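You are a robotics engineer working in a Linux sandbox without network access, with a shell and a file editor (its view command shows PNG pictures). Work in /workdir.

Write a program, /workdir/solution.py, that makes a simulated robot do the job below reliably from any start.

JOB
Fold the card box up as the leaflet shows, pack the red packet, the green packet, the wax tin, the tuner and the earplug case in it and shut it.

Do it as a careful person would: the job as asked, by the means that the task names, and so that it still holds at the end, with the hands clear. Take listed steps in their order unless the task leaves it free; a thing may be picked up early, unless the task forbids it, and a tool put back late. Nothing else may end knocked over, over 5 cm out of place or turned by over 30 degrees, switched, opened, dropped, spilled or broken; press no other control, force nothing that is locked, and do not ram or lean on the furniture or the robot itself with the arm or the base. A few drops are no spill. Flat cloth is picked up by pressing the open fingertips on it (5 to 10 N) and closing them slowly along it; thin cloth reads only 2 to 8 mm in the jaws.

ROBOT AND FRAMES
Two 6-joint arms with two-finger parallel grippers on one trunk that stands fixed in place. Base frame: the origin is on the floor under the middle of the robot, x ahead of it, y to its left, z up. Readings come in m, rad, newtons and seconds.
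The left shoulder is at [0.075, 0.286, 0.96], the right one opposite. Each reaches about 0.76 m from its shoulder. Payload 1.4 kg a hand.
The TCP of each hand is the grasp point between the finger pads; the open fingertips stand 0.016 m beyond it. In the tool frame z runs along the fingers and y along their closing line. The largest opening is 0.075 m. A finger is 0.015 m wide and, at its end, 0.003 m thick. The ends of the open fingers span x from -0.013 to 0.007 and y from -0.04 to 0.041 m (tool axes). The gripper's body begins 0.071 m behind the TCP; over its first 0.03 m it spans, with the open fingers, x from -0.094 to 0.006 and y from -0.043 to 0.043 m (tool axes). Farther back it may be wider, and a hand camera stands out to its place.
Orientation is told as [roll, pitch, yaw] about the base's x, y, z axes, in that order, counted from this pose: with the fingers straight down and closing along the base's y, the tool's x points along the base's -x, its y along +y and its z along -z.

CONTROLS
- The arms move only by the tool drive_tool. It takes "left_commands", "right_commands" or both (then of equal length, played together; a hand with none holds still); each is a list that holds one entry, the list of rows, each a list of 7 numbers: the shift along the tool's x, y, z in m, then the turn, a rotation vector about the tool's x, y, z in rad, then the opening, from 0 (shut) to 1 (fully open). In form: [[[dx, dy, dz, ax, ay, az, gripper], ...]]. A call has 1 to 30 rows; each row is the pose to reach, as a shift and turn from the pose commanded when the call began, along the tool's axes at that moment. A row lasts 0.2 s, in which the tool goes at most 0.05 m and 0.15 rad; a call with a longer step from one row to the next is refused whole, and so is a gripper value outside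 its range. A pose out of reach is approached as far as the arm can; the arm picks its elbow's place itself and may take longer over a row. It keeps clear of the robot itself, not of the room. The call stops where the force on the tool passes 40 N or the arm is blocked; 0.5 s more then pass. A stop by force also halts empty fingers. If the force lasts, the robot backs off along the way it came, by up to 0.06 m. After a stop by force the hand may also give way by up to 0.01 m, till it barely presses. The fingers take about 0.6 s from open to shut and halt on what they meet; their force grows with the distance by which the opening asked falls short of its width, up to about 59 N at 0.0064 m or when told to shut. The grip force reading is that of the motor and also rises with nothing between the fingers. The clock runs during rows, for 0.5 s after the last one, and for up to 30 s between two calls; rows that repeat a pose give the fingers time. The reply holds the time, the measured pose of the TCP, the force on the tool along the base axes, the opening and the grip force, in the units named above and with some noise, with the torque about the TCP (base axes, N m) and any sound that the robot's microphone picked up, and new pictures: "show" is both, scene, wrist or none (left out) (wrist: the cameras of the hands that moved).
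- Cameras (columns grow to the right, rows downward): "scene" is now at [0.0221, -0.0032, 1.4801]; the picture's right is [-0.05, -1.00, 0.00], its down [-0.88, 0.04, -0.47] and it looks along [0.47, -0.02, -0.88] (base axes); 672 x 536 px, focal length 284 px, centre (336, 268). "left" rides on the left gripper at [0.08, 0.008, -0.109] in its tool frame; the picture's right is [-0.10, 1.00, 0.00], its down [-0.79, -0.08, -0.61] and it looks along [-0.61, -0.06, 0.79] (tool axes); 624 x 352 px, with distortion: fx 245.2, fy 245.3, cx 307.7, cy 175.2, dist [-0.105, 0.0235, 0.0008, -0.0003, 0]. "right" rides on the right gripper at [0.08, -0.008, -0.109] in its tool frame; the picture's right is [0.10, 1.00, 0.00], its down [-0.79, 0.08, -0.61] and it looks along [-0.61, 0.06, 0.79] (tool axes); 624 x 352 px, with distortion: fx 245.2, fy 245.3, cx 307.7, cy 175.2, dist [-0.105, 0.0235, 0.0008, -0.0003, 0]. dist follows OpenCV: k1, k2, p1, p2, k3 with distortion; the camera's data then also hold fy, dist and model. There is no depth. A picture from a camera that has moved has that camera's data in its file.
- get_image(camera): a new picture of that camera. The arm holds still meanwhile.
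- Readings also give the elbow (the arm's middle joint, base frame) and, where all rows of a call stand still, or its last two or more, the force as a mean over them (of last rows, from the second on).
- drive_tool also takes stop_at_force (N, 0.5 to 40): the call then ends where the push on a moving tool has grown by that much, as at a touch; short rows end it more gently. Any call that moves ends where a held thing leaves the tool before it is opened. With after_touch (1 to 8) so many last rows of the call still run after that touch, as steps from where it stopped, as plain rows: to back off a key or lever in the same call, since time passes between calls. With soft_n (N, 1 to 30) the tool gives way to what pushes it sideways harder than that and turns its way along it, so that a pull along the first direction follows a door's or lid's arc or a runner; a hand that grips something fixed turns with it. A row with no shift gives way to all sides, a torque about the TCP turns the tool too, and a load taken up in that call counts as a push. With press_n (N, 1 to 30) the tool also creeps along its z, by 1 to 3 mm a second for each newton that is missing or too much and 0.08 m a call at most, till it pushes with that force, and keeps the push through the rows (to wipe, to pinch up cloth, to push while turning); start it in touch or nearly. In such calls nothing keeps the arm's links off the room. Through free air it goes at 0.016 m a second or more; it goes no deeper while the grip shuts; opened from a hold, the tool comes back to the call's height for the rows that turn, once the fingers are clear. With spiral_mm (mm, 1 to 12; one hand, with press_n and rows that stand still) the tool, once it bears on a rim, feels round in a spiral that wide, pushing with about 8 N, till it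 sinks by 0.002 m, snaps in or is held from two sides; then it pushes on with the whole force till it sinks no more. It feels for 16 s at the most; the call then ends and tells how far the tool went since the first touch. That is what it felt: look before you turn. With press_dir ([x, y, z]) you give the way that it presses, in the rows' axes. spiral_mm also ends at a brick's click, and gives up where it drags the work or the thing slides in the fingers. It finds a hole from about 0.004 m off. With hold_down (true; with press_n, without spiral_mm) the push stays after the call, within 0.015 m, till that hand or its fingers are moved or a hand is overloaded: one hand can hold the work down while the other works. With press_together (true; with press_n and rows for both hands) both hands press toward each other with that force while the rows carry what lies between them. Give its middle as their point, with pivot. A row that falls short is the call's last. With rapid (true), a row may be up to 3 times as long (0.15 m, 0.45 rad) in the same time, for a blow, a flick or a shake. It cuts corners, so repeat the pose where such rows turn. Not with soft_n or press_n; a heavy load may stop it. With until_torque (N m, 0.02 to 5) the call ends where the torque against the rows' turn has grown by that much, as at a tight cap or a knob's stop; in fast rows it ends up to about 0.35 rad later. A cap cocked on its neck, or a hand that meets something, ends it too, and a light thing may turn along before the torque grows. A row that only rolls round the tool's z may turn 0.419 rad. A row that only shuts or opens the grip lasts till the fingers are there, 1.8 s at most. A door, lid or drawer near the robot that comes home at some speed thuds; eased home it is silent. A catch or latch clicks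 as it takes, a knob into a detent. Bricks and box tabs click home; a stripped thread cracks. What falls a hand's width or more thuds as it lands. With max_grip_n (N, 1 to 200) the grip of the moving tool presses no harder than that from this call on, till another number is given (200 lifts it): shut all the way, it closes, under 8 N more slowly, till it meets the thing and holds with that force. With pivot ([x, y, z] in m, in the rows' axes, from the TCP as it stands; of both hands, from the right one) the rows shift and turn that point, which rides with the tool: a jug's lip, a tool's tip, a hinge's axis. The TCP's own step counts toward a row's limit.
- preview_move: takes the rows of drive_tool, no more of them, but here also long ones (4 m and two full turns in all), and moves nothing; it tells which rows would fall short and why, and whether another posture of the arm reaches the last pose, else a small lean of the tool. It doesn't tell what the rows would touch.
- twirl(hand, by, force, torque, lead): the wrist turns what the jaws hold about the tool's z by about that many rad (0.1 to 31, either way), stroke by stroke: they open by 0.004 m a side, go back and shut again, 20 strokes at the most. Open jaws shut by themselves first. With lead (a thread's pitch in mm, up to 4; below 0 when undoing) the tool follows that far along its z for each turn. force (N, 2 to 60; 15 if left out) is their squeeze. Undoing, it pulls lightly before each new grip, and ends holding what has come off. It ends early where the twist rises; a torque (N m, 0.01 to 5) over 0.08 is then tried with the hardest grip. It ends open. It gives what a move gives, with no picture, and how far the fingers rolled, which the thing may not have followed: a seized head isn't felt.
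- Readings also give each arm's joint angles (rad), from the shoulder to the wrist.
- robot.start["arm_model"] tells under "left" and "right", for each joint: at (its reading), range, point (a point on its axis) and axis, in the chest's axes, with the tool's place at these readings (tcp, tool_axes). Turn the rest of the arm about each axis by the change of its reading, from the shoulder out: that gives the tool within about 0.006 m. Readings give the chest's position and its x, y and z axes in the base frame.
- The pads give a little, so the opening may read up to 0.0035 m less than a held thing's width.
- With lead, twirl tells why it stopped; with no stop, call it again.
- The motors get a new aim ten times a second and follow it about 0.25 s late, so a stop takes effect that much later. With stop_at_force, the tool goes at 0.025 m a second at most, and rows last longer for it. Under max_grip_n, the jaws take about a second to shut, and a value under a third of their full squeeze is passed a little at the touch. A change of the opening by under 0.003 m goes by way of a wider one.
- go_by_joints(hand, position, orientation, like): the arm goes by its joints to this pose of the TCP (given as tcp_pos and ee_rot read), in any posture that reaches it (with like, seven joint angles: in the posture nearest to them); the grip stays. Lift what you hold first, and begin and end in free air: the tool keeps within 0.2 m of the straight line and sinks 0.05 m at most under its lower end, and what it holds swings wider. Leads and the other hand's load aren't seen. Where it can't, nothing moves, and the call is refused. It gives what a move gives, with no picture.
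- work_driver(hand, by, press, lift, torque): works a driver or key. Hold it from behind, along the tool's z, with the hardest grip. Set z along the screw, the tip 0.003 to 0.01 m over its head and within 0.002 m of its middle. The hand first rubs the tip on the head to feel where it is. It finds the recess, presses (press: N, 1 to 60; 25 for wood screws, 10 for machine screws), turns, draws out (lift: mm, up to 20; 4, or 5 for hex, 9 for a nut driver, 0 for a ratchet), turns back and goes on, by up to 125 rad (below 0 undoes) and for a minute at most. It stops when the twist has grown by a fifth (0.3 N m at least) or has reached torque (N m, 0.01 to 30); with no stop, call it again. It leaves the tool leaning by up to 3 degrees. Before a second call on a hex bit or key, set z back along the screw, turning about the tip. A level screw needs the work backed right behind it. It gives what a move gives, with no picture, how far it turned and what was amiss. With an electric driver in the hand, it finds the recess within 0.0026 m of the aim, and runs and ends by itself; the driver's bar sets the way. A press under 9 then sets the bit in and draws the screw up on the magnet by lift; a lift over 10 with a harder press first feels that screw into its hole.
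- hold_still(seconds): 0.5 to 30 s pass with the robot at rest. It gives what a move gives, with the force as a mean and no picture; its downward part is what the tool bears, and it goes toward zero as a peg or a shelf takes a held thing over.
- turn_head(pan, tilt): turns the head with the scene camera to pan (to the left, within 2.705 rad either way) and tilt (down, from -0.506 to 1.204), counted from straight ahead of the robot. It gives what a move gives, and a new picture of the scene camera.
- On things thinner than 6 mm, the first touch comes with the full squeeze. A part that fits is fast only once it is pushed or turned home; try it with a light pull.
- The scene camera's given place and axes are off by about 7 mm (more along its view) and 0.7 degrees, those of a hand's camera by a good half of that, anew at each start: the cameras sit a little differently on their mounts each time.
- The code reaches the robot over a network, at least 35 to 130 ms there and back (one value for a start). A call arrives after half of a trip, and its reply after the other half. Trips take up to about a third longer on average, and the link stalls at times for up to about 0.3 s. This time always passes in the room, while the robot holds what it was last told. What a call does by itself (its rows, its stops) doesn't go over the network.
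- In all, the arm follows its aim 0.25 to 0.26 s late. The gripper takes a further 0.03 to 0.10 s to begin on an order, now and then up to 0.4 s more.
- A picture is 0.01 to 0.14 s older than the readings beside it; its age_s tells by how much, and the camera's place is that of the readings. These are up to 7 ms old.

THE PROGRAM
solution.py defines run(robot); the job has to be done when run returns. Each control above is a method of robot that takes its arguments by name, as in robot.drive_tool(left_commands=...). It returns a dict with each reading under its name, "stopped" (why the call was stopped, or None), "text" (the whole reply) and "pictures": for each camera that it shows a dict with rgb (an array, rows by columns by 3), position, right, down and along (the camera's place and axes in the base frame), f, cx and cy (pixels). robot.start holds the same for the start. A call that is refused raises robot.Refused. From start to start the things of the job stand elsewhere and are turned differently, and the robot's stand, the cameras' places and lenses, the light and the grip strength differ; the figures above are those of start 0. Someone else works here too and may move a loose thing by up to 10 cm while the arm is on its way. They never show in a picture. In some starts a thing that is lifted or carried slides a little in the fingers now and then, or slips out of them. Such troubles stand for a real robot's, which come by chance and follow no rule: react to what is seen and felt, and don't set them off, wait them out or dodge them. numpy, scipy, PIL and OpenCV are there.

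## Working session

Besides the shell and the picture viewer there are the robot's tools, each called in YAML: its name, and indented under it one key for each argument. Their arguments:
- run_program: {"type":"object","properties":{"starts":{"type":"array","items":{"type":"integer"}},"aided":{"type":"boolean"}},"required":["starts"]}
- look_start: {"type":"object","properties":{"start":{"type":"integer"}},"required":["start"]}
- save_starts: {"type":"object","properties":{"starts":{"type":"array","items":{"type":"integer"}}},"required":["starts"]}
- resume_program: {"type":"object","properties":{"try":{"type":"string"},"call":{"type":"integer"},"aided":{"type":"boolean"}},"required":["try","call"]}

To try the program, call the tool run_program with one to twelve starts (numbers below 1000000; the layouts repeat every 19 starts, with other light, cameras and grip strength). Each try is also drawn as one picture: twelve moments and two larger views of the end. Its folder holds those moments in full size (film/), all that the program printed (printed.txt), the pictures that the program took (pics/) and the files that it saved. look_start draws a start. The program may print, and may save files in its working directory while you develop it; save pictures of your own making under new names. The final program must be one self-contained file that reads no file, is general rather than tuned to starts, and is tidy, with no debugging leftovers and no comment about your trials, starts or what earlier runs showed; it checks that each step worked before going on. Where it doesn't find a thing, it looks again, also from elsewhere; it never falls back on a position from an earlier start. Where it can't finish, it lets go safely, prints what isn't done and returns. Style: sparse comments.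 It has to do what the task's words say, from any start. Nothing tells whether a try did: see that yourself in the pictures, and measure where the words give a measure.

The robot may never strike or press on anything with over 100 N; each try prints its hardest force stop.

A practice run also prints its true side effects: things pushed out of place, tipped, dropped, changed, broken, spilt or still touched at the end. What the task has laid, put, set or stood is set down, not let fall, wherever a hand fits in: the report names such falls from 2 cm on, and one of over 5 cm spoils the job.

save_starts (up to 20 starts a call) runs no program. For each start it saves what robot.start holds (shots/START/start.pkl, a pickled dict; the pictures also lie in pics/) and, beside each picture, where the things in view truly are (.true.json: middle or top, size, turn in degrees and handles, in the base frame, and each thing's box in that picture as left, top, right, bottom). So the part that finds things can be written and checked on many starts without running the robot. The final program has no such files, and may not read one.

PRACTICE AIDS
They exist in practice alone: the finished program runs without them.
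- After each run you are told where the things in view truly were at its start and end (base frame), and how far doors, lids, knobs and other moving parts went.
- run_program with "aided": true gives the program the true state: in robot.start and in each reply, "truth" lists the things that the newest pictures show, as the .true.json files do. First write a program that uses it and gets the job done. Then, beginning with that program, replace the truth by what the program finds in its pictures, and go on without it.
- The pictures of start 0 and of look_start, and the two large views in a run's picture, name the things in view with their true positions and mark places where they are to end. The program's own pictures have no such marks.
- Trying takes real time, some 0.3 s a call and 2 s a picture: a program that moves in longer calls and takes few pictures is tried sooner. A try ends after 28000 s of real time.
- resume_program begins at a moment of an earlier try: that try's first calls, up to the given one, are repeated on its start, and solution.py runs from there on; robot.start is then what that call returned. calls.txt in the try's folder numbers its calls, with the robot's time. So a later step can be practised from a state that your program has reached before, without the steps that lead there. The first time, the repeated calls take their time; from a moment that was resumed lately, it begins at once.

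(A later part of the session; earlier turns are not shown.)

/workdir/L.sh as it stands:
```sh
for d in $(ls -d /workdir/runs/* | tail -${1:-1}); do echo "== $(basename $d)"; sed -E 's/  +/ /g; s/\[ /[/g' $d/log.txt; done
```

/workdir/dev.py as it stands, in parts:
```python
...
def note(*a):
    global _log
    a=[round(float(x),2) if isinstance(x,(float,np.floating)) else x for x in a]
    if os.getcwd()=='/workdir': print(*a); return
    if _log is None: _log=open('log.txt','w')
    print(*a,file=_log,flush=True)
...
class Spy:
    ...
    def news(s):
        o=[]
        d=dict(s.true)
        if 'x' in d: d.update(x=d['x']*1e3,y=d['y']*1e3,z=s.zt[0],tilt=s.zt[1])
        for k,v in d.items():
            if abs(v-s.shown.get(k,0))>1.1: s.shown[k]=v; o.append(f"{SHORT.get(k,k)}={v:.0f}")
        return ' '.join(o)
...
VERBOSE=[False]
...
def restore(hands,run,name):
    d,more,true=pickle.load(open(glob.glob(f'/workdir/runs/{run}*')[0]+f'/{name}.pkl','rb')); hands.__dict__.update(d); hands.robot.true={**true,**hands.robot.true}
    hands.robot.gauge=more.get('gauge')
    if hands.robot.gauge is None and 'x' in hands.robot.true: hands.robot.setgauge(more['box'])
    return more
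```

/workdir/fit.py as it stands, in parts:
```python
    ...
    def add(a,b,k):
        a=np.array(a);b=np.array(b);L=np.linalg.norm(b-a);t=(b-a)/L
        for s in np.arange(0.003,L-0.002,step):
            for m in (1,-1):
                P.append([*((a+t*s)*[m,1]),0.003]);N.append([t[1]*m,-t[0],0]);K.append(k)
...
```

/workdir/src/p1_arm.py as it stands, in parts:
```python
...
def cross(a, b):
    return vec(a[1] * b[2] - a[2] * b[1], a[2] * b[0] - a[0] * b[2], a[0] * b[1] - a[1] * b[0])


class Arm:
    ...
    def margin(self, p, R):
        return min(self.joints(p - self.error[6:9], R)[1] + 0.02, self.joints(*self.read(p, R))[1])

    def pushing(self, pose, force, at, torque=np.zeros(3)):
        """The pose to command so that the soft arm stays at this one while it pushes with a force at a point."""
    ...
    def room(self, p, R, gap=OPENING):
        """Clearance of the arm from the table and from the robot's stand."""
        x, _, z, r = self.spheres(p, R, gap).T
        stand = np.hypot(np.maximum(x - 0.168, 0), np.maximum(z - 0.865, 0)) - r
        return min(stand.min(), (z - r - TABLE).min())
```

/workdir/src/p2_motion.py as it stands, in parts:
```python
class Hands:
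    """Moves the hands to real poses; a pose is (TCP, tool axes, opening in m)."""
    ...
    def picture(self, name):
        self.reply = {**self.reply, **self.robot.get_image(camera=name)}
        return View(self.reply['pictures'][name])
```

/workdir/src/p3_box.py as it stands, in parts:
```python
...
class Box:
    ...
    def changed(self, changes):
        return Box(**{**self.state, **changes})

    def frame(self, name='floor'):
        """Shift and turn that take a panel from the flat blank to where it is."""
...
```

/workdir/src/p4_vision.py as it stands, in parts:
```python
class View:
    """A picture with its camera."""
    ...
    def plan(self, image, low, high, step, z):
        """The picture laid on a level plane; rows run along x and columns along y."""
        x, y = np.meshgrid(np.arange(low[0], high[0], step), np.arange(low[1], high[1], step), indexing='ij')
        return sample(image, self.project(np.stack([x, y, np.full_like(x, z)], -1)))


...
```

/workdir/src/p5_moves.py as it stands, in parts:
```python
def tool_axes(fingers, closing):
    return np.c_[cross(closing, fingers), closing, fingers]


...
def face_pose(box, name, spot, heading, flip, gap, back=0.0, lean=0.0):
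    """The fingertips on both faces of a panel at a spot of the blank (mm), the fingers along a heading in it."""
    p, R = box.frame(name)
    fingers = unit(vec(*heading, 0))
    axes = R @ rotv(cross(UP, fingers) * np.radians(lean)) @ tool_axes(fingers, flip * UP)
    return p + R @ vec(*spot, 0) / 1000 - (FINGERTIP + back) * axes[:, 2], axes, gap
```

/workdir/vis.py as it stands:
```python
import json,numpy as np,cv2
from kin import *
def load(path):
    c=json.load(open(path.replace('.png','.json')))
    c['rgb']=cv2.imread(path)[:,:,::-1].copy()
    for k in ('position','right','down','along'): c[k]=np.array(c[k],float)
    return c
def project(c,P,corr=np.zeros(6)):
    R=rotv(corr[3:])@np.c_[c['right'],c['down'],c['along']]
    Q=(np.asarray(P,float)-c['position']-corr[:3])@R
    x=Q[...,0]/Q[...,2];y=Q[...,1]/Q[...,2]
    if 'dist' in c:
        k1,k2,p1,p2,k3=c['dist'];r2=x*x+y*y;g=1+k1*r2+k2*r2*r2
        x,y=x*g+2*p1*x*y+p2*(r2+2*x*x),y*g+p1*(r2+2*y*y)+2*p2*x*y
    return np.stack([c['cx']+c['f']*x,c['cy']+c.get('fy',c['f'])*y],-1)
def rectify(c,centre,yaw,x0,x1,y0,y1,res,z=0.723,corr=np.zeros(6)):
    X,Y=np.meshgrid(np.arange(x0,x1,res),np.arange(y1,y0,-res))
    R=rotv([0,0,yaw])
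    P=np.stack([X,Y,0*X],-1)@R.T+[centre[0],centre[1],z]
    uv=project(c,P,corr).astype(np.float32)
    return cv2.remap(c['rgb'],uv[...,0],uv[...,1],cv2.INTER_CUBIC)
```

View /workdir/start0/pics/000_scene.png

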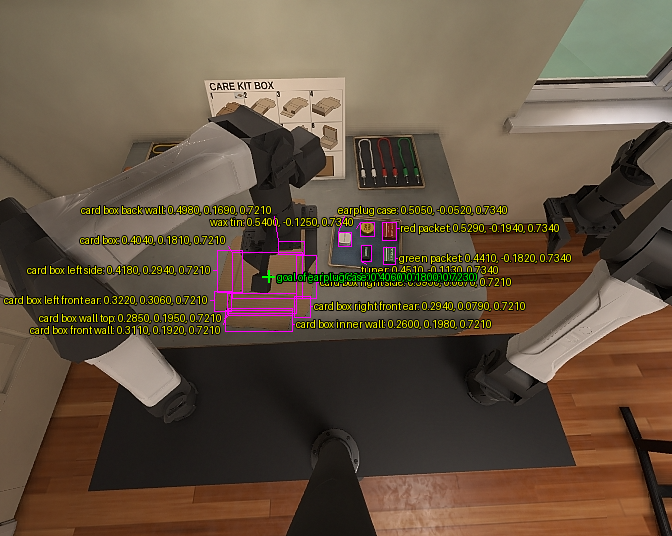

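```bash
cd /workdir && ls view runs/032_start6 runs/032_start6/film && cat shots/0/pics/*scene.true.json | head -c 5000; cat mont.py
```

```text
runs/032_start6:
calls.txt
film
film.png
hist.pkl
log.txt
pics
printed.txt
solution.py

runs/032_start6/film:
00_69s.png
01_82s.png
02_88s.png
03_101s.png
04_108s.png
05_125s.png
06_133s.png
07_174s.png
08_187s.png
09_210s.png
10_222s.png
11_244s.png

view:
blank.png
m.png
m1.png
m2.png
{"time_s": 0.0, "things": [{"name": "card box", "centre": [0.404, 0.181, 0.721], "size": [0.183, 0.143, 0.003], "yaw": -97.0, "tilt": 0, "foot_top_z": [0.72, 0.723], "box": [232, 252, 302, 298]}, {"name": "red packet", "centre": [0.529, -0.194, 0.734], "size": [0.056, 0.04, 0.018], "yaw": 172.0, "tilt": 0, "foot_top_z": [0.725, 0.743], "box": [382, 222, 396, 240]}, {"name": "card box inside", "top": [0.406, 0.18, 0.723], "size": [0.156, 0.106], "yaw": -97.0}, {"name": "green packet", "centre": [0.441, -0.182, 0.734], "size": [0.05, 0.034, 0.018], "yaw": 172.0, "tilt": 0, "foot_top_z": [0.725, 0.743], "box": [383, 247, 395, 264]}, {"name": "wax tin", "centre": [0.54, -0.125, 0.734], "size": [0.044, 0.044, 0.018], "yaw": 172.0, "tilt": 0, "foot_top_z": [0.725, 0.743], "box": [360, 222, 374, 236]}, {"name": "tuner", "centre": [0.451, -0.113, 0.734], "size": [0.048, 0.03, 0.018], "yaw": 172.0, "tilt": 0, "foot_top_z": [0.725, 0.743], "box": [361, 245, 371, 261]}, {"name": "earplug case", "centre": [0.505, -0.052, 0.734], "size": [0.04, 0.04, 0.018], "yaw": 172.0, "tilt": 0, "foot_top_z": [0.725, 0.743], "box": [338, 232, 351, 246]}, {"name": "card box right front ear", "centre": [0.294, 0.079, 0.721], "handles": [[0.273, 0.086, 0.721]], "moves": "turns", "axis": [0.12, 0.99, 0.0], "pivot": [0.323, 0.075, 0.721], "now": -0.0, "shut_open": [90.0, 0.0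], "box": [294, 296, 310, 317]}, {"name": "card box wall top", "centre": [0.285, 0.195, 0.721], "moves": "turns", "axis": [0.12, 0.99, 0.0], "pivot": [0.289, 0.195, 0.721], "now": -0.0, "shut_open": [90.0, 0.0], "box": [228, 308, 292, 315]}, {"name": "card box inner wall", "centre": [0.26, 0.198, 0.721], "handles": [[0.246, 0.2, 0.721]], "moves": "turns", "axis": [0.12, 0.99, 0.0], "pivot": [0.282, 0.196, 0.721], "now": 0.0, "shut_open": [90.0, 0.0], "box": [225, 310, 292, 331]}, {"name": "card box front wall", "centre": [0.311, 0.192, 0.721], "moves": "turns", "axis": [0.12, 0.99, 0.0], "pivot": [0.333, 0.189, 0.721], "now": -0.0, "shut_open": [90.0, 0.0], "box": [227, 293, 296, 313]}, {"name": "card box right side", "centre": [0.39, 0.067, 0.721], "moves": "turns", "axis": [-0.99, 0.12, 0.0], "pivot": [0.393, 0.09, 0.721], "now": 0.0, "shut_open": [90.0, 0.0], "box": [296, 255, 316, 298]}, {"name": "card box right back ear", "centre": [0.483, 0.056, 0.721], "handles": [[0.503, 0.058, 0.721]], "moves": "turns", "axis": [-0.12, -0.99, 0.0], "pivot": [0.458, 0.058, 0.721], "now": 0.0, "shut_open": [90.0, 0.0]}, {"name": "card box left front ear", "centre": [0.322, 0.306, 0.721], "handles": [[0.299, 0.299, 0.721]], "moves": "turns", "axis": [0.12, 0.99, 0.0], "pivot": [0.351, 0.303, 0.721], "now": -0.0, "shut_open": [90.0, 0.0], "box": [214, 291, 231, 311]}, {"name": "card box back wall", "centre": [0.498, 0.169, 0.721], "moves": "turns", "axis": [-0.12, -0.99, 0.0], "pivot": [0.475, 0.172, 0.721], "now": -0.0, "shut_open": [90.0, 0.0], "box": [278, 241, 304, 254]}, {"name": "card box left side", "centre": [0.418, 0.294, 0.721], "moves": "turns", "axis": [0.99, -0.12, 0.0], "pivot": [0.416, 0.271, 0.721], "now": 0.0, "shut_open": [90.0, 0.0], "box": [217, 250, 242, 292]}]}import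 sys,glob
from PIL import Image, ImageDraw
def mont(files,out,cols=2,scale=1.0,rot=True,crop=None):
    ims=[]
    for f in files:
        im=Image.open(f).convert('RGB')
        if crop and 'scene' in f or crop and 'film' in f: im=im.crop(crop)
        if rot and ('left' in f or 'right' in f): im=im.rotate(180)
        im=im.resize((int(im.width*scale),int(im.height*scale)),Image.LANCZOS)
        ImageDraw.Draw(im).text((3,3),f.split('/')[-1],fill=(255,255,0))
        ims.append(im)
    W=max(i.width for i in ims);H=max(i.height for i in ims)
    m=Image.new('RGB',(W*cols,H*((len(ims)+cols-1)//cols)))
    for i,im in enumerate(ims): m.paste(im,((i%cols)*W,(i//cols)*H))
    m.save(out)
if __name__=='__main__':
    mont(sys.argv[3:],'/workdir/view/m.png',int(sys.argv[1]),float(sys.argv[2]))
```

```bash
cd /workdir && python3 -c "
import json,glob,numpy as np
seen={}
for s in range(19):
  for f in glob.glob(f'shots/{s}/pics/*.true.json'):
    T=json.load(open(f))['things']
    b=[t for t in T if t['name']=='card box']
    if not b: continue
    b=b[0];a=np.radians(b['yaw']);R=np.array([[np.cos(a),np.sin(a)],[-np.sin(a),np.cos(a)]])
    for t in T:
        if t['name'] not in seen:
            seen[t['name']]=1
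            print(t['name'],{k:v for k,v in t.items() if k not in('name','centre','box','axis','pivot','handles','size','yaw','tilt','foot_top_z')},[np.round(R@(np.array(h[:2])-b['centre'][:2])*1e3) for h in t.get('handles',[])])
"; ls runs | head -40; ls runs/001*/pics runs/002*/pics | head -30
```

```text
card box {} []
red packet {} []
card box inside {'top': [0.406, 0.18, 0.723]} []
green packet {} []
wax tin {} []
tuner {} []
earplug case {} []
card box right front ear {'moves': 'turns', 'now': -0.0, 'shut_open': [90.0, 0.0]} [array([ 110., -118.])]
card box wall top {'moves': 'turns', 'now': -0.0, 'shut_open': [90.0, 0.0]} []
card box inner wall {'moves': 'turns', 'now': 0.0, 'shut_open': [90.0, 0.0]} [array([   0., -159.])]
card box front wall {'moves': 'turns', 'now': -0.0, 'shut_open': [90.0, 0.0]} []
card box right side {'moves': 'turns', 'now': 0.0, 'shut_open': [90.0, 0.0]} []
card box right back ear {'moves': 'turns', 'now': 0.0, 'shut_open': [90.0, 0.0]} [array([110., 113.])]
card box left front ear {'moves': 'turns', 'now': -0.0, 'shut_open': [90.0, 0.0]} [array([-104., -119.])]
card box back wall {'moves': 'turns', 'now': -0.0, 'shut_open': [90.0, 0.0]} []
card box left side {'moves': 'turns', 'now': 0.0, 'shut_open': [90.0, 0.0]} []
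goods tray {} []
card box lid {'moves': 'turns', 'now': 0.0, 'shut_open': [90.0, 0.0]} []
card box left back ear {'moves': 'turns', 'now': 0.0, 'shut_open': [90.0, 0.0]} [array([-104.,  113.])]
card box left lid wing {'moves': 'turns', 'now': 0.0, 'shut_open': [90.0, 0.0]} [array([-116.,  197.])]
red patch plug {} []
002_start0
003_start0
004_start0
005_start1
006_start1
007_start1
008_start1
009_start1
010_start1
011_start1
012_start1
013_start1
014_start8
015_start8
016_start1
017_start8
018_start1
019_start1
020_start8
021_start16
021_start2
021_start6
022_start6
023_start6
024_start6
025_start6
026_start6
027_start6
028_start6
029_start6
030_start6
031_start6
032_start6
runs/002_start0/pics:
000_left.json
000_left.png
000_right.json
000_right.png
000_scene.json
000_scene.png
001_scene.json
001_scene.png
002_left.json
002_left.png
003_left.json
003_left.png
004_left.json
004_left.png
006_left.json
006_left.png
007_left.json
007_left.png
009_left.json
009_left.png
010_left.json
010_left.png
011_left.json
011_left.png
012_left.json
012_left.png
014_left.json
014_left.png
015_left.jsonls: cannot access 'runs/001*/pics': No such file or directory
```

View /workdir/runs/032_start6/film.png

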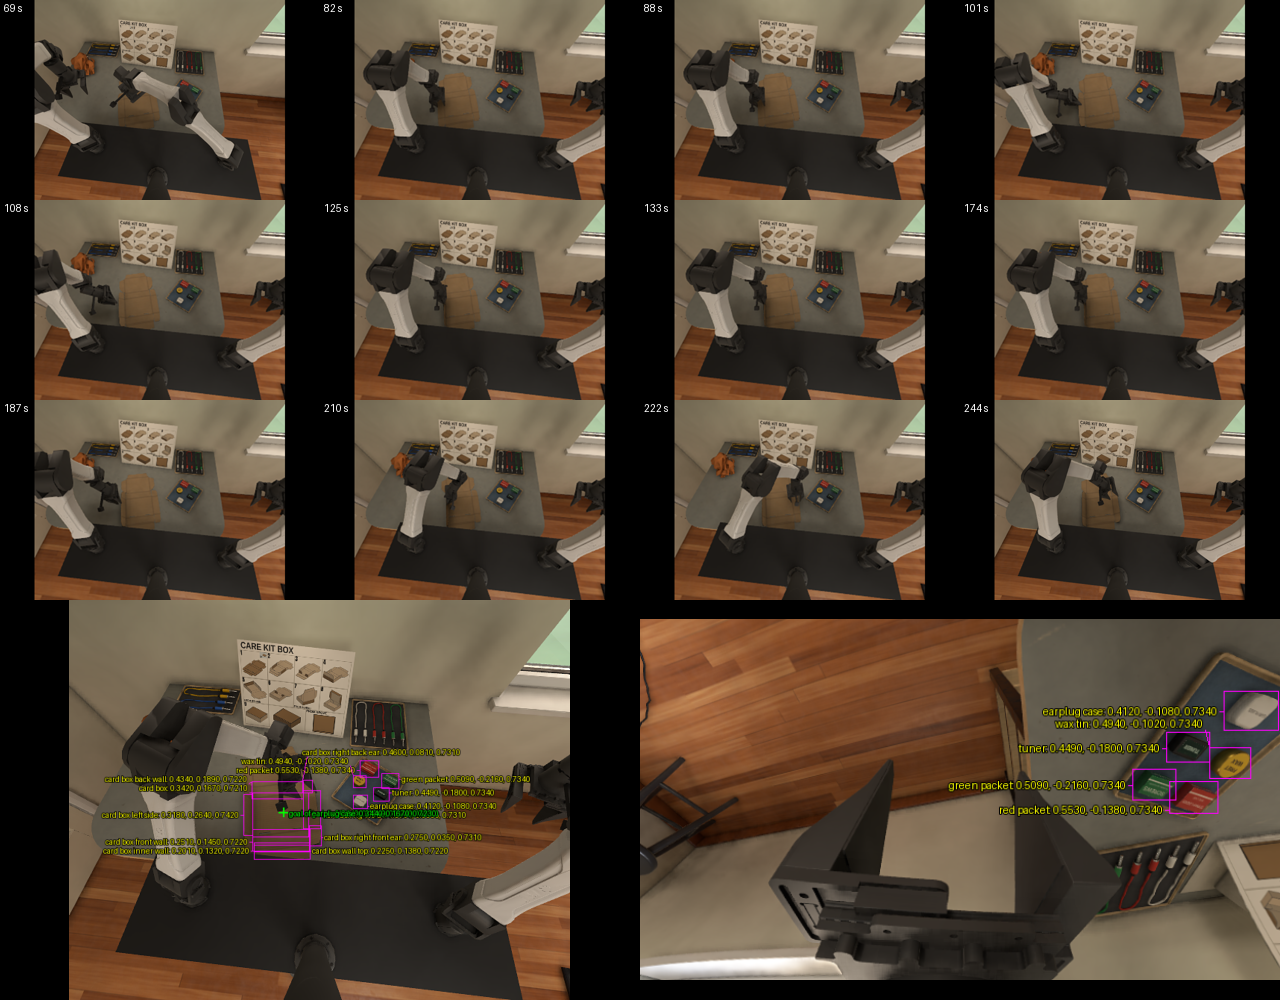

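```bash
cd /workdir && cat >> src/p5_moves.py <<'EOF'


class Crease:
    """Poses for one fingertip pressed on a lying panel, inset from a crease, while the other works the flap."""

    def __init__(self, arm, box, name, spot, length, flip):
        p, R = box.frame(PANELS[name][0])
        self.arm, self.length, self.flip = arm, length, flip
        self.place, self.way = p + R @ vec(*spot, 0) / 1000, R @ PANELS[name][2]

    def pose(self, inset, tilt, gap, press=0.0, push=0.0, lift=0.0):
        inner = self.place - inset * self.way + (CARD / 2 + lift - 0.00015 * press) * UP
        closing = np.cos(np.radians(tilt)) * self.way + np.sin(np.radians(tilt)) * UP
        axes = tool_axes(cross(closing, cross(self.way, UP)), self.flip * closing)
        gap = min(gap, OPENING)
        return self.arm.pushing((inner + gap / 2 * closing - FINGERTIP * axes[:, 2], axes, gap),
                                -press * UP - push * self.way, inner)

    def gap(self, inset, tilt, angle):
        tilt, angle = np.radians([tilt, angle])
        if angle - tilt < np.pi / 2:
            return inset * np.cos(tilt) + self.length * np.cos(angle - tilt) + CARD / 2 * (np.sin(angle - tilt) - np.sin(tilt))
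        return (inset * np.sin(angle) + CARD / 2 * (1 + np.cos(angle))) / np.sin(angle - tilt)

    def rolled(self, inset, tilt, height):
        """The flap's angle when its edge stays at a height on the outer pad."""
        return tilt + np.degrees(np.arcsin(min(0.95, (height + inset * np.sin(np.radians(tilt))) / self.length)))
EOF
cat > exp.py <<'EOF'
from dev import *
def main(robot):
    H=Hands(robot); box=restore(H,'021_start6','cal')['box']
    h='left';arm=H.arms[h]
    for name,spot,L,flip,N,P,to in (('left wing',(-86.5,190),.038,1,24,6,175),('left side',(-91.5,0),.045,1,24,6,146),('right side',(91.5,0),.045,-1,24,6,146)):
        for k in range(3):
            box=robot.box();a0=box[name]
            C=Crease(arm,box,name,spot,L,flip)
            t0=-3 if a0<5 else 0 if a0<50 else 20
            D=min(L+.006,.070-L*np.cos(np.radians(a0)))
            note(name,k,'a0',a0,'D',D*1e3)
            if k==0: H.go(h,C.pose(D,t0,.075,lift=.1))
            H.go(h,C.pose(D,t0,.075,lift=.008))
            H.go(h,C.pose(D,t0,.075,5),C.pose(D,t0,C.gap(D,t0,a0),5),C.pose(D-.002,t0,C.gap(D-.002,t0,a0),N,P),speed=.04,max_grip_n=20)
            VERBOSE[0]=1
            h0=L*np.sin(np.radians(a0-t0))-D*np.sin(np.radians(t0))
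            path=[]
            for f in np.linspace(0,1,13)[1:]:
                t=t0+(38-t0)*f; d=D-.002-.005*f; a=C.rolled(d,t,h0)
                path.append(C.pose(d,t,C.gap(d,t,a),N,P))
            for i in (0,6): H.go(h,*path[i:i+6],turn=.4)
            note('plan',a)
            if k:
                path=[C.pose(d,t,C.gap(d,t,b),N,P) for b in np.linspace(a,to,17)[1:]]
                for i in (0,8): H.go(h,*path[i:i+8],turn=.4)
            VERBOSE[0]=0
            H.go(h,C.pose(d,20,.075,8),C.pose(d,10,.075,lift=.01),turn=.4);note('rest',robot.news())
        H.go(h,C.pose(d,10,.075,lift=.1),show='wrist')
EOF
```

```text
(no output)
```

resume_program:
  try: "021_start6"
  call: 44
  aided: true

```text
start 6: the program ran to its end; ended at 85 s after 4 calls; force stops 0; side effects: kit box lid is still touched; picture: runs/033_start6/film.png
truly, at the start (base frame, m): card box middle [0.347, 0.179, 0.721], turned -74.0 degrees; red packet middle [0.553, -0.138, 0.734], turned -120.0 degrees; card box inside top [0.349, 0.179, 0.723], turned -74.0 degrees; green packet middle [0.509, -0.216, 0.734], turned -120.0 degrees; wax tin middle [0.494, -0.102, 0.734], turned -120.0 degrees; tuner middle [0.449, -0.18, 0.734], turned -120.0 degrees; earplug case middle [0.412, -0.108, 0.734], turned -120.0 degrees; card box right side middle [0.379, 0.069, 0.721], turned to 0.0 degrees (shut 90.0, open 0.0); card box back wall middle [0.438, 0.205, 0.721], turned to -0.0 degrees (shut 90.0, open 0.0); card box right back ear middle [0.469, 0.095, 0.721], turned to 0.0 degrees (shut 90.0, open 0.0); card box front wall middle [0.257, 0.152, 0.721], turned to -0.0 degrees (shut 90.0, open 0.0); card box right front ear middle [0.286, 0.042, 0.721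], turned to -0.0 degrees (shut 90.0, open 0.0); card box wall top middle [0.232, 0.145, 0.721], turned to -0.0 degrees (shut 90.0, open 0.0); card box left side middle [0.316, 0.288, 0.721], turned to 0.0 degrees (shut 90.0, open 0.0); card box inner wall middle [0.207, 0.138, 0.721], turned to 0.0 degrees (shut 90.0, open 0.0); card box lid middle [0.523, 0.229, 0.721], turned to 0.0 degrees (shut 90.0, open 0.0)
truly, at the end (base frame, m): card box middle [0.347, 0.178, 0.722], turned -74.0 degrees; red packet middle [0.553, -0.138, 0.734], turned -120.0 degrees; card box inside top [0.349, 0.179, 0.723], turned -74.0 degrees; green packet middle [0.509, -0.216, 0.734], turned -120.0 degrees; wax tin middle [0.494, -0.102, 0.734], turned -120.0 degrees; tuner middle [0.449, -0.18, 0.734], turned -120.0 degrees; earplug case middle [0.412, -0.108, 0.734], turned -120.0 degrees; card box left lid wing middle [0.497, 0.33, 0.722], turned to 0.3 degrees (shut 90.0, open 0.0); card box lid middle [0.523, 0.229, 0.721], turned to 0.1 degrees (shut 90.0, open 0.0); card box left back ear middle [0.406, 0.314, 0.722], turned to 0.1 degrees (shut 90.0, open 0.0); card box lid flap middle [0.605, 0.253, 0.721], turned to 0.1 degrees (shut 90.0, open 0.0); card box back wall middle [0.438, 0.205, 0.722], turned to -0.2 degrees (shut 90.0, open 0.0); card box left side middle [0.316, 0.288, 0.722], turned to 0.1 degrees (shut 90.0, open 0.0); card box right lid wing middle [0.555, 0.13, 0.722], turned to 0.1 degrees (shut 90.0, open 0.0); card box right back ear middle [0.469, 0.095, 0.722], turned to -0.0 degrees (shut 90.0, open 0.0); card box right side middle [0.379, 0.069, 0.722], turned to -0.0 degrees (shut 90.0, open 0.0)
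truly, parts that move: card box right side turns from 90 (shut) to 0 (open) degrees: 0 at the start, 0 to 0 on the way, -0 at the end; card box back wall turns from 90 (shut) to 0 (open) degrees: -0 at the start, -0.2 to -0 on the way, -0.2 at the end; card box right back ear turns from 90 (shut) to 0 (open) degrees: 0 at the start, 0 to 0 on the way, -0 at the end; card box front wall turns from 90 (shut) to 0 (open) degrees: -0 at the start, -0 to -0 on the way, -0 at the end; card box right front ear turns from 90 (shut) to 0 (open) degrees: -0 at the start, -0 to -0 on the way, -0 at the end; card box wall top turns from 90 (shut) to 0 (open) degrees: -0 at the start, -0 to -0 on the way, -0 at the end; card box left side turns from 90 (shut) to 0 (open) degrees: 0 at the start, 0 to 0.1 on the way, 0.1 at the end; card box inner wall turns from 90 (shut) to 0 (open) degrees: 0 at the start, 0 to 0 on the way, 0 at the end
```

```bash
cd /workdir && sh L.sh
```

```text
== 033_start6
left wing 0 a0 0.0 D 32.0
4 l(-83.9,188.2,5.7) e(-27,19,70) F(-5,0,23) g64.8/0 x=347 y=178 yaw=-74
ERR ['main:21', 'go:76', 'move:48'] Trouble('the left hand cannot reach')
```

```bash
cd /workdir && sed -i "s/('left wing',(-86.5,190),.038,1,24,6,175),//" exp.py
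```

```text
(no output)
```

resume_program:
  try: "021_start6"
  call: 44
  aided: true

```text
start 6: the program ran to its end; ended at 159 s after 42 calls; force stops 2, the hardest at 40 N; side effects: none; picture: runs/034_start6/film.png
truly, at the start (base frame, m): card box middle [0.347, 0.179, 0.721], turned -74.0 degrees; red packet middle [0.553, -0.138, 0.734], turned -120.0 degrees; card box inside top [0.349, 0.179, 0.723], turned -74.0 degrees; green packet middle [0.509, -0.216, 0.734], turned -120.0 degrees; wax tin middle [0.494, -0.102, 0.734], turned -120.0 degrees; tuner middle [0.449, -0.18, 0.734], turned -120.0 degrees; earplug case middle [0.412, -0.108, 0.734], turned -120.0 degrees; card box right side middle [0.379, 0.069, 0.721], turned to 0.0 degrees (shut 90.0, open 0.0); card box back wall middle [0.438, 0.205, 0.721], turned to -0.0 degrees (shut 90.0, open 0.0); card box right back ear middle [0.469, 0.095, 0.721], turned to 0.0 degrees (shut 90.0, open 0.0); card box front wall middle [0.257, 0.152, 0.721], turned to -0.0 degrees (shut 90.0, open 0.0); card box right front ear middle [0.286, 0.042, 0.721], turned to -0.0 degrees (shut 90.0, open 0.0); card box wall top middle [0.232, 0.145, 0.721], turned to -0.0 degrees (shut 90.0, open 0.0); card box left side middle [0.316, 0.288, 0.721], turned to 0.0 degrees (shut 90.0, open 0.0); card box inner wall middle [0.207, 0.138, 0.721], turned to 0.0 degrees (shut 90.0, open 0.0); card box lid middle [0.523, 0.229, 0.721], turned to 0.0 degrees (shut 90.0, open 0.0)
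truly, at the end (base frame, m): card box middle [0.349, 0.183, 0.721], turned -75.0 degrees; red packet middle [0.553, -0.138, 0.734], turned -120.0 degrees; card box inside top [0.351, 0.183, 0.723], turned -75.0 degrees; green packet middle [0.509, -0.216, 0.734], turned -120.0 degrees; wax tin middle [0.494, -0.102, 0.734], turned -120.0 degrees; tuner middle [0.449, -0.18, 0.734], turned -120.0 degrees; earplug case middle [0.412, -0.108, 0.734], turned -120.0 degrees; card box right side middle [0.379, 0.073, 0.722], turned to 0.7 degrees (shut 90.0, open 0.0); card box right front ear middle [0.285, 0.048, 0.722], turned to 0.0 degrees (shut 90.0, open 0.0); card box right back ear middle [0.469, 0.097, 0.722], turned to 0.1 degrees (shut 90.0, open 0.0); card box front wall middle [0.258, 0.158, 0.722], turned to 0.3 degrees (shut 90.0, open 0.0); card box back wall middle [0.44, 0.207, 0.722], turned to 0.1 degrees (shut 90.0, open 0.0); card box wall top middle [0.233, 0.152, 0.722], turned to -0.0 degrees (shut 90.0, open 0.0); card box inner wall middle [0.209, 0.145, 0.722], turned to -0.0 degrees (shut 90.0, open 0.0); card box right lid wing middle [0.556, 0.131, 0.722], turned to 0.0 degrees (shut 90.0, open 0.0); card box left side middle [0.32, 0.293, 0.722], turned to 0.3 degrees (shut 90.0, open 0.0)
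truly, parts that move: card box right side turns from 90 (shut) to 0 (open) degrees: 0 at the start, 0 to 0.8 on the way, 0.7 at the end; card box back wall turns from 90 (shut) to 0 (open) degrees: -0 at the start, -0 to 0.2 on the way, 0.1 at the end; card box right back ear turns from 90 (shut) to 0 (open) degrees: 0 at the start, 0 to 0.1 on the way, 0.1 at the end; card box front wall turns from 90 (shut) to 0 (open) degrees: -0 at the start, -0 to 0.3 on the way, 0.3 at the end; card box right front ear turns from 90 (shut) to 0 (open) degrees: -0 at the start, -0 to -0 on the way, 0 at the end; card box wall top turns from 90 (shut) to 0 (open) degrees: -0 at the start, -0 to -0 on the way, -0 at the end; card box left side turns from 90 (shut) to 0 (open) degrees: 0 at the start, 0 to 0.3 on the way, 0.3 at the end; card box inner wall turns from 90 (shut) to 0 (open) degrees: 0 at the start, 0 to 0 on the way, -0 at the end
```

```bash
cd /workdir && sh L.sh
```

```text
== 034_start6
left side 0 a0 0.0 D 25.0
4 l(-97.9,-0.1,9.8) e(-27,-8,31) F(-6,0,24) g62.4/0 x=347 y=179 yaw=-74
5 l(-88.6,0.8,16.6) e(-51,-20,55) F(-5,-0,24) g54.6/0 
plan 57.13
rest 
left side 1 a0 0.1 D 25.0
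9 l(-96.3,-0.9,9.8) e(-27,-9,32) F(-7,-0,25) g61.9/0 
10 l(-87.3,-0.2,16.7) e(-51,-21,55) F(-5,1,24) g54.8/0 
plan 57.23
11 l(-78.5,-0.3,10.2) e(-54,-22,56) F(-4,-0,23) g32.5/0 
12 l(-69.0,-0.0,2.7) e(-58,-23,57) F(-5,-3,25) g8.9/0 
rest 
left side 2 a0 0.1 D 25.0
16 l(-104.8,0.1,3.6) e(0,0,0) F(-1,1,3) g72.1/0 stopped in row 3 (left hand): the force on the tool passed its limit at 40 N (the readings
17 l(-87.5,0.9,16.7) e(-51,-21,55) F(-6,-1,27) g55.0/0 y=181
plan 57.23
18 l(-79.1,1.0,10.7) e(-55,-22,57) F(-2,2,24) g35.7/0 
19 l(-68.8,1.2,2.7) e(-58,-23,57) F(-4,1,25) g8.8/0 
rest 
right side 0 a0 0.0 D 25.0
25 l(94.9,-1.2,5.7) e(61,33,46) F(3,1,28) g62.6/0 y=184
26 l(87.3,-5.5,11.7) e(62,37,58) F(-2,0,32) g57.5/0 
plan 57.13
rest 
right side 1 a0 0.1 D 25.0
30 l(92.3,-2.8,6.0) e(59,32,46) F(2,-0,28) g62.4/0 
31 l(84.1,-7.1,11.1) e(60,34,57) F(-3,0,31) g54.6/0 
plan 57.23
32 l(86.6,-2.3,19.4) e(0,0,0) F(-0,1,3) g42.8/0 stopped in row 6 (left hand): the force on the tool passed its limit at 40 N (the readings
33 l(67.1,-7.7,-2.7) e(63,33,55) F(-1,-0,32) g8.6/0 
rest 
right side 2 a0 0.7 D 25.0
37 l(94.3,-7.1,2.9) e(61,28,44) F(5,-0,29) g61.9/0 
38 l(86.2,-8.0,10.2) e(62,33,57) F(0,-0,33) g54.3/0 
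plan 57.87
39 l(76.8,-7.7,5.0) e(63,32,57) F(1,-2,33) g34.9/0 
40 l(68.0,-9.1,-2.5) e(64,31,56) F(-1,-1,32) g9.4/0 x=349
rest 
```

```bash
cd /workdir && cat > exp.py <<'EOF'
from dev import *
def main(robot):
    H=Hands(robot); box=restore(H,'021_start6','cal')['box']
    h='left';arm=H.arms[h]
    for name,spot,L,flip,N,P,to,D0 in (('left side',(-91.5,0),.045,1,20,4,146,.025),('right side',(91.5,0),.045,-1,18,3,146,.008)):
        for k in range(3):
            box=robot.box();a0=box[name]
            C=Crease(arm,box,name,spot,L,flip)
            t0=-2 if a0<5 else 0 if a0<50 else 20
            D=min(L+.006,.070-L*np.cos(np.radians(a0))) if a0>3 else D0
            note(name,k,'a0',a0,'D',D*1e3)
            if k==0: H.go(h,C.pose(D,t0,.075,lift=.1))
            g=C.gap(D,t0,a0)
            H.go(h,C.pose(D,t0,g+.006,lift=.008))
            H.go(h,C.pose(D,t0,g+.006,4),C.pose(D,t0,g,4),C.pose(D,t0,g,4),C.pose(D,t0,g,N,P),speed=.04,max_grip_n=20)
            VERBOSE[0]=1
            h0=L*np.sin(np.radians(a0-t0))-D*np.sin(np.radians(t0))
            if a0<3:
                d=D
                H.go(h,(*C.pose(D,t0,g,N,P)[:2],.02),max_grip_n=10,wait=3)
                for t in (8,18,28,38):
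                    H.go(h,(*C.pose(d,t,C.gap(d,t,C.rolled(d,t,0)),N,P)[:2],.02),turn=.3)
                D0=.008
            else:
                path=[]
                for f in np.linspace(0,1,13):
                    t=t0+(38-t0)*f; d=D-.005-.005*f; a=C.rolled(d,t,h0)
                    path.append(C.pose(d,t,C.gap(d,t,a),N,P))
                for i,j in ((0,1),(1,7),(7,13)): H.go(h,*path[i:j],turn=.4)
                note('plan',a)
                path=[C.pose(d,t,C.gap(d,t,b),N,P) for b in np.linspace(a,to,17)[1:]]
                for i in (0,8): H.go(h,*path[i:i+8],turn=.4)
            VERBOSE[0]=0
            g=H.gap(h)
            H.go(h,C.pose(d,38,g,6),C.pose(d,25,.075,3),C.pose(d,10,.075,lift=.01),turn=.4,speed=.08);note('rest',robot.news())
        H.go(h,C.pose(d,10,.075,lift=.1),show='wrist')
EOF
```

```text
(no output)
```

resume_program:
  try: "021_start6"
  call: 44
  aided: true

```text
start 6: the program ran to its end; ended at 196 s after 52 calls; force stops 0; side effects: none; picture: runs/035_start6/film.png
truly, at the start (base frame, m): card box middle [0.347, 0.179, 0.721], turned -74.0 degrees; red packet middle [0.553, -0.138, 0.734], turned -120.0 degrees; card box inside top [0.349, 0.179, 0.723], turned -74.0 degrees; green packet middle [0.509, -0.216, 0.734], turned -120.0 degrees; wax tin middle [0.494, -0.102, 0.734], turned -120.0 degrees; tuner middle [0.449, -0.18, 0.734], turned -120.0 degrees; earplug case middle [0.412, -0.108, 0.734], turned -120.0 degrees; card box right side middle [0.379, 0.069, 0.721], turned to 0.0 degrees (shut 90.0, open 0.0); card box back wall middle [0.438, 0.205, 0.721], turned to -0.0 degrees (shut 90.0, open 0.0); card box right back ear middle [0.469, 0.095, 0.721], turned to 0.0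 degrees (shut 90.0, open 0.0); card box front wall middle [0.257, 0.152, 0.721], turned to -0.0 degrees (shut 90.0, open 0.0); card box right front ear middle [0.286, 0.042, 0.721], turned to -0.0 degrees (shut 90.0, open 0.0); card box wall top middle [0.232, 0.145, 0.721], turned to -0.0 degrees (shut 90.0, open 0.0); card box left side middle [0.316, 0.288, 0.721], turned to 0.0 degrees (shut 90.0, open 0.0); card box inner wall middle [0.207, 0.138, 0.721], turned to 0.0 degrees (shut 90.0, open 0.0); card box lid middle [0.523, 0.229, 0.721], turned to 0.0 degrees (shut 90.0, open 0.0)
truly, at the end (base frame, m): card box middle [0.356, 0.167, 0.721], turned -74.0 degrees; red packet middle [0.553, -0.138, 0.734], turned -120.0 degrees; card box inside top [0.358, 0.167, 0.723], turned -74.0 degrees; green packet middle [0.509, -0.216, 0.734], turned -120.0 degrees; wax tin middle [0.494, -0.102, 0.734], turned -120.0 degrees; tuner middle [0.449, -0.18, 0.734], turned -120.0 degrees; earplug case middle [0.412, -0.108, 0.734], turned -120.0 degrees; card box right side middle [0.388, 0.06, 0.731], turned to 26.1 degrees (shut 90.0, open 0.0); card box right front ear middle [0.295, 0.032, 0.731], turned to 0.1 degrees (shut 90.0, open 0.0); card box right back ear middle [0.477, 0.086, 0.731], turned to 0.1 degrees (shut 90.0, open 0.0); card box front wall middle [0.265, 0.14, 0.722], turned to 0.4 degrees (shut 90.0, open 0.0); card box back wall middle [0.446, 0.194, 0.721], turned to 0.0 degrees (shut 90.0, open 0.0); card box wall top middle [0.241, 0.133, 0.722], turned to -0.1 degrees (shut 90.0, open 0.0); card box inner wall middle [0.216, 0.126, 0.722], turned to -0.0 degrees (shut 90.0, open 0.0); card box right lid wing middle [0.564, 0.12, 0.722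], turned to 0.1 degrees (shut 90.0, open 0.0); card box left side middle [0.325, 0.273, 0.733], turned to 31.0 degrees (shut 90.0, open 0.0)
truly, parts that move: card box right side turns from 90 (shut) to 0 (open) degrees: 0 at the start, 0 to 49.5 on the way, 26.1 at the end; card box back wall turns from 90 (shut) to 0 (open) degrees: -0 at the start, -0 to 0.2 on the way, 0 at the end; card box right back ear turns from 90 (shut) to 0 (open) degrees: 0 at the start, 0 to 0.1 on the way, 0.1 at the end; card box front wall turns from 90 (shut) to 0 (open) degrees: -0 at the start, -0 to 0.6 on the way, 0.4 at the end; card box right front ear turns from 90 (shut) to 0 (open) degrees: -0 at the start, -0 to 0.1 on the way, 0.1 at the end; card box wall top turns from 90 (shut) to 0 (open) degrees: -0 at the start, -0.1 to -0 on the way, -0.1 at the end; card box left side turns from 90 (shut) to 0 (open) degrees: 0 at the start, 0 to 66.3 on the way, 31 at the end; card box inner wall turns from 90 (shut) to 0 (open) degrees: 0 at the start, 0 to 0 on the way, -0 at the end
```

```bash
cd /workdir && sh L.sh
```

```text
== 035_start6
left side 0 a0 0.0 D 25.0
4 l(-102.1,-0.3,-0.0) e(1,5,20) F(-6,-1,23) g66.4/13 x=347 y=179 yaw=-74
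5 l(-100.5,0.1,5.7) e(-8,1,22) F(-8,-2,22) g65.9/10 ls=14
6 l(-97.1,0.4,11.2) e(-19,-5,27) F(-4,0,21) g63.5/11 ls=30
7 l(-87.4,0.8,11.8) e(-25,-10,31) F(-2,1,16) g44.7/0 ls=16
8 l(-76.0,1.4,7.8) e(-30,-14,36) F(-3,-1,18) g21.2/0 
rest 
left side 1 a0 15.7 D 26.68
12 l(-100.3,-1.2,1.2) e(1,3,20) F(-4,1,23) g68.3/15 
13 l(-102.2,-0.1,13.3) e(-25,-6,30) F(-5,-2,24) g72.6/0 
14 l(-88.1,0.3,16.0) e(-37,-15,46) F(-3,0,19) g50.6/0 
plan 67.92
15 l(-79.5,0.5,9.6) e(-40,-16,48) F(-1,1,18) g28.3/0 
16 l(-71.5,0.2,3.7) e(-43,-17,49) F(-3,-0,19) g9.3/0 y=181
rest 
left side 2 a0 16.3 D 26.81
20 l(-100.9,-0.3,1.6) e(1,4,21) F(-3,-1,22) g67.7/13 
21 l(-97.1,0.0,10.9) e(-20,-6,28) F(-5,-2,21) g60.6/2 ls=44
22 l(-91.7,0.1,16.5) e(-39,-15,47) F(-3,-0,21) g51.9/2 ls=66
plan 68.71
23 l(-104.9,-0.2,13.9) e(-50,-16,52) F(-5,0,22) g40.3/19 x=352 y=167 ls=52
24 l(-104.0,-0.3,14.2) e(-58,-17,59) F(-7,0,23) g40.0/19 ls=54
rest y=165 ls=31
right side 0 a0 0.1 D 8.0
30 l(109.8,-0.1,-1.1) e(29,11,39) F(3,-0,18) g50.4/7 
31 l(108.3,-0.4,3.1) e(40,17,38) F(4,1,18) g49.9/9 rs=11
32 l(99.2,-1.2,5.1) e(41,22,39) F(0,0,15) g33.0/0 rs=4
33 l(93.6,-2.9,5.6) e(42,25,40) F(0,2,19) g20.6/0 
34 l(91.8,-3.4,7.1) e(42,26,44) F(-1,0,18) g19.2/0 
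rest 
right side 1 a0 3.7 D 25.09
38 l(101.8,1.5,-1.7) e(24,12,37) F(1,0,17) g66.9/9 
39 l(99.5,0.8,8.9) e(44,24,40) F(2,1,19) g60.9/4 rs=31
40 l(93.6,-0.9,17.0) e(48,28,51) F(-3,2,22) g53.3/0 rs=25
plan 56.98
41 l(85.0,-2.1,10.3) e(50,28,51) F(-1,1,22) g31.3/0 x=354
42 l(74.8,-2.0,3.1) e(52,28,50) F(-2,0,21) g7.7/0 y=162
rest 
right side 2 a0 24.7 D 29.12
46 l(98.0,-0.2,-0.1) e(26,13,38) F(0,-0,17) g68.0/7 
47 l(95.9,0.6,8.9) e(45,25,41) F(2,2,20) g58.2/4 y=164 rs=50
48 l(95.7,-1.2,15.1) e(49,29,51) F(-0,1,22) g47.1/0 y=169 rs=26
plan 80.8
49 l(86.2,-2.2,8.8) e(52,29,51) F(1,0,20) g25.5/0 x=356 y=167
50 l(80.3,-3.3,4.0) e(53,29,50) F(1,1,19) g10.6/0 
rest 
```

```bash
cd /workdir && cat > t9.py <<'EOF'
from dev import *
arm=Arm('left')
def ok(poses): return min(min(arm.margin(p,R) for p,R,g in poses),1), min(arm.room(p,R,g) for p,R,g in poses)
print('rows r; cols = outward direction of flap rel. radial (0=away from base) 0..180; entries: max inward angle with 42 lean ok / pinch')
for r in np.arange(.18,.5,.04):
    row=[]
    for d in range(0,181,15):
        c=vec(.06+r,.3,0)-rz(d)@vec(.0915,0,0); box=Box(c[0],c[1],d)
        best=0
        for flip in (1,-1):
          for hd in (0,):
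            G=lambda a,g: face_pose(box.changed({'right side':a}),'right side',(91.5+18,0),(-1,np.tan(np.radians(hd))),flip,g)
            top=0
            for a in range(42,151,4):
                p,R,g=G(a,.005)
                if arm.margin(p,R)<.08 or arm.room(p,R,g)<0.002: break
                top=a
            best=max(best,top)
        pk=0
        for flip in (1,-1):
            C=Crease(arm,box,'right side',(91.5,0),.045,flip);top=0
            for t in range(0,61,5):
                if arm.margin(*C.pose(.002,t,.047,21)[:2])<.05 or arm.room(*C.pose(.002,t,.047))<.002: break
                top=t
            pk=max(pk,top)
        row.append(f'{best:3d}/{pk:2d}')
    print(f'{r:.2f}',*row)
EOF
python3 t9.py
```

```text
rows r; cols = outward direction of flap rel. radial (0=away from base) 0..180; entries: max inward angle with 42 lean ok / pinch
0.18 102/15 102/20  94/10  82/ 0  66/ 0   0/ 0   0/ 0   0/ 0   0/ 0   0/ 0   0/ 0   0/ 0   0/ 0
0.22 110/25 118/35 110/30 106/25  98/20  94/10   0/ 0   0/ 0   0/ 0   0/60   0/60   0/60   0/60
0.26   0/35   0/50  98/50 126/50 130/55 150/60 150/60 150/60   0/60   0/60   0/60   0/60   0/60
0.30   0/50   0/50   0/60  54/60 150/60 150/60 150/60 146/60 138/60 134/60 130/60 126/55   0/55
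0.34   0/55   0/60   0/60   0/60   0/60 150/60 150/60 142/60 130/55 126/50 122/50 122/45 122/45
0.38   0/60   0/60   0/60   0/60   0/60   0/60 150/60 134/55 126/50 118/40 114/35 118/40 114/35
0.42   0/60   0/60   0/60   0/60   0/60   0/60 142/60 126/45 114/30 110/30 110/25 110/30 110/25
0.46   0/60   0/60   0/60   0/60   0/60   0/60   0/40 106/30 102/15  98/15  98/15 106/20 102/20
```

```bash
cd /workdir && cat > t10.py <<'EOF'
from dev import *
import json
S=700
im=np.full((int(.9*S),int(1.4*S),3),255,np.uint8)
P=lambda x,y:(int((.8-y)*S),int((.95-x)*S))
for x in np.arange(.1,1,.1): cv2.line(im,P(x,.8),P(x,-.6),(220,220,220)); cv2.putText(im,f'{x:.1f}',P(x,.8),0,.4,(0,0,0))
for y in np.arange(-.5,.8,.1): cv2.line(im,P(.05,y),P(.95,y),(220,220,220)); cv2.putText(im,f'{y:.1f}',P(.07,y),0,.4,(0,0,0))
names=set()
for s in range(19):
    T={}
    for f in glob.glob(f'shots/{s}/pics/*.true.json'):
        for t in json.load(open(f))['things']: T[t['name']]=t
    for n,t in T.items():
        if 'size' not in t or n.startswith('card'): continue
        names.add(n)
        c=t.get('centre',t.get('top')); w,d=t['size'][:2]
        pts=[P(*(vec(*c)+rz(t.get('yaw',0))@vec(a*w/2,b*d/2,0))[:2]) for a,b in((1,1),(1,-1),(-1,-1),(-1,1))]
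        if n in('red packet','green packet','wax tin','tuner','earplug case'): cv2.circle(im,P(*c[:2]),2,(0,150,0),-1); continue
        cv2.polylines(im,[np.int32(pts)],True,(255,0,0) if n=='goods tray' else (0,0,255))
        if n=='goods tray': cv2.putText(im,str(s),min(pts),0,.45,(0,0,0))
cv2.imwrite('view/m.png',im);print(names)
EOF
python3 t10.py; cat t8.py | head -30
```

```text
{'green packet', 'tuner', 'red packet', 'earplug case', 'wax tin', 'goods tray', 'red patch plug'}
from vis import *
from fit import HALF
S=set();ims=[]
for s in range(19):
    T=json.load(open(f'shots/{s}/pics/000_scene.true.json'))['things']
    for t in T:
        if 'size' in t and t['name'] in('card box','goods tray'): S.add((t['name'],tuple(t['size'])))
    c=load(f'shots/{s}/pics/000_scene.png')
    res=0.003
    im=rectify(c,(0,0),-np.pi/2,-.62,.5,.1,.9,res)
    px=lambda p:(int((-p[1]+.62)/res),int((.9-p[0])/res))
    for x in np.arange(.1,.9,.1): cv2.line(im,px((x,-1)),px((x,1)),(90,90,90))
    for y in np.arange(-.5,.7,.1): cv2.line(im,px((0,y)),px((1,y)),(255,255,255) if abs(y)<.01 else (90,90,90))
    for y in (.3,-.3): cv2.circle(im,px((.06,y)),int(.47/res),(0,255,255))
    b=[t for t in T if t['name']=='card box']
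    if b:
        b=b[0];H=[p for p in HALF if p];H=np.array(H+[(-x,y) for x,y in H[::-1]])
        P=H@rotv([0,0,np.radians(b['yaw'])])[:2,:2].T+b['centre'][:2]
        cv2.polylines(im,[np.array([px(p) for p in P])],True,(255,0,255))
    cv2.putText(im,str(s),(5,20),0,.7,(255,255,0),2);ims.append(im)
ims.append(ims[0]*0)
cv2.imwrite('view/m.png',np.vstack([np.hstack(ims[i:i+5]) for i in range(0,20,5)])[...,::-1]);print(S)
```

View /workdir/view/m.png

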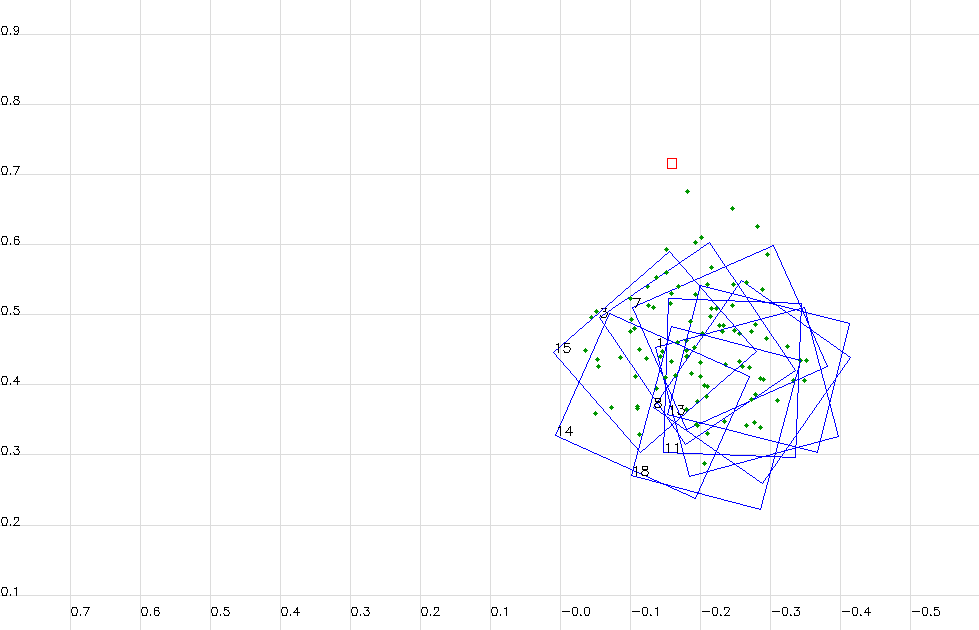

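```bash
cd /workdir && cat > t11.py <<'EOF'
from dev import *
import json
from PIL import Image
ims=[]
for s in range(19):
    d=pickle.load(open(f'shots/{s}/start.pkl','rb')); v=View(d['pictures']['scene'])
    st=.0035
    im=np.ascontiguousarray(v.plan(v.rgb,(.1,-.1),(.9,.85),st,TABLE)[::-1,::-1].clip(0,255).astype(np.uint8))
    im=cv2.convertScaleAbs(im,alpha=1.4)
    P=lambda x,y:(int((.85-y)/st),int((.9-x)/st))
    for x in (.2,.4,.6,.7): cv2.line(im,P(x,1),P(x,-1),(0,255,255) if x==.6 else (200,200,200))
    for y in (0,.3,.6): cv2.line(im,P(0,y),P(1,y),(200,200,200))
    cv2.putText(im,str(s),(5,20),0,.7,(255,255,0),2);ims.append(im)
ims.append(ims[0]*0)
cv2.imwrite('view/m.png',np.vstack([np.hstack(ims[i:i+5]) for i in range(0,20,5)])[...,::-1])
EOF
python3 t11.py
```

```text
(no output)
```

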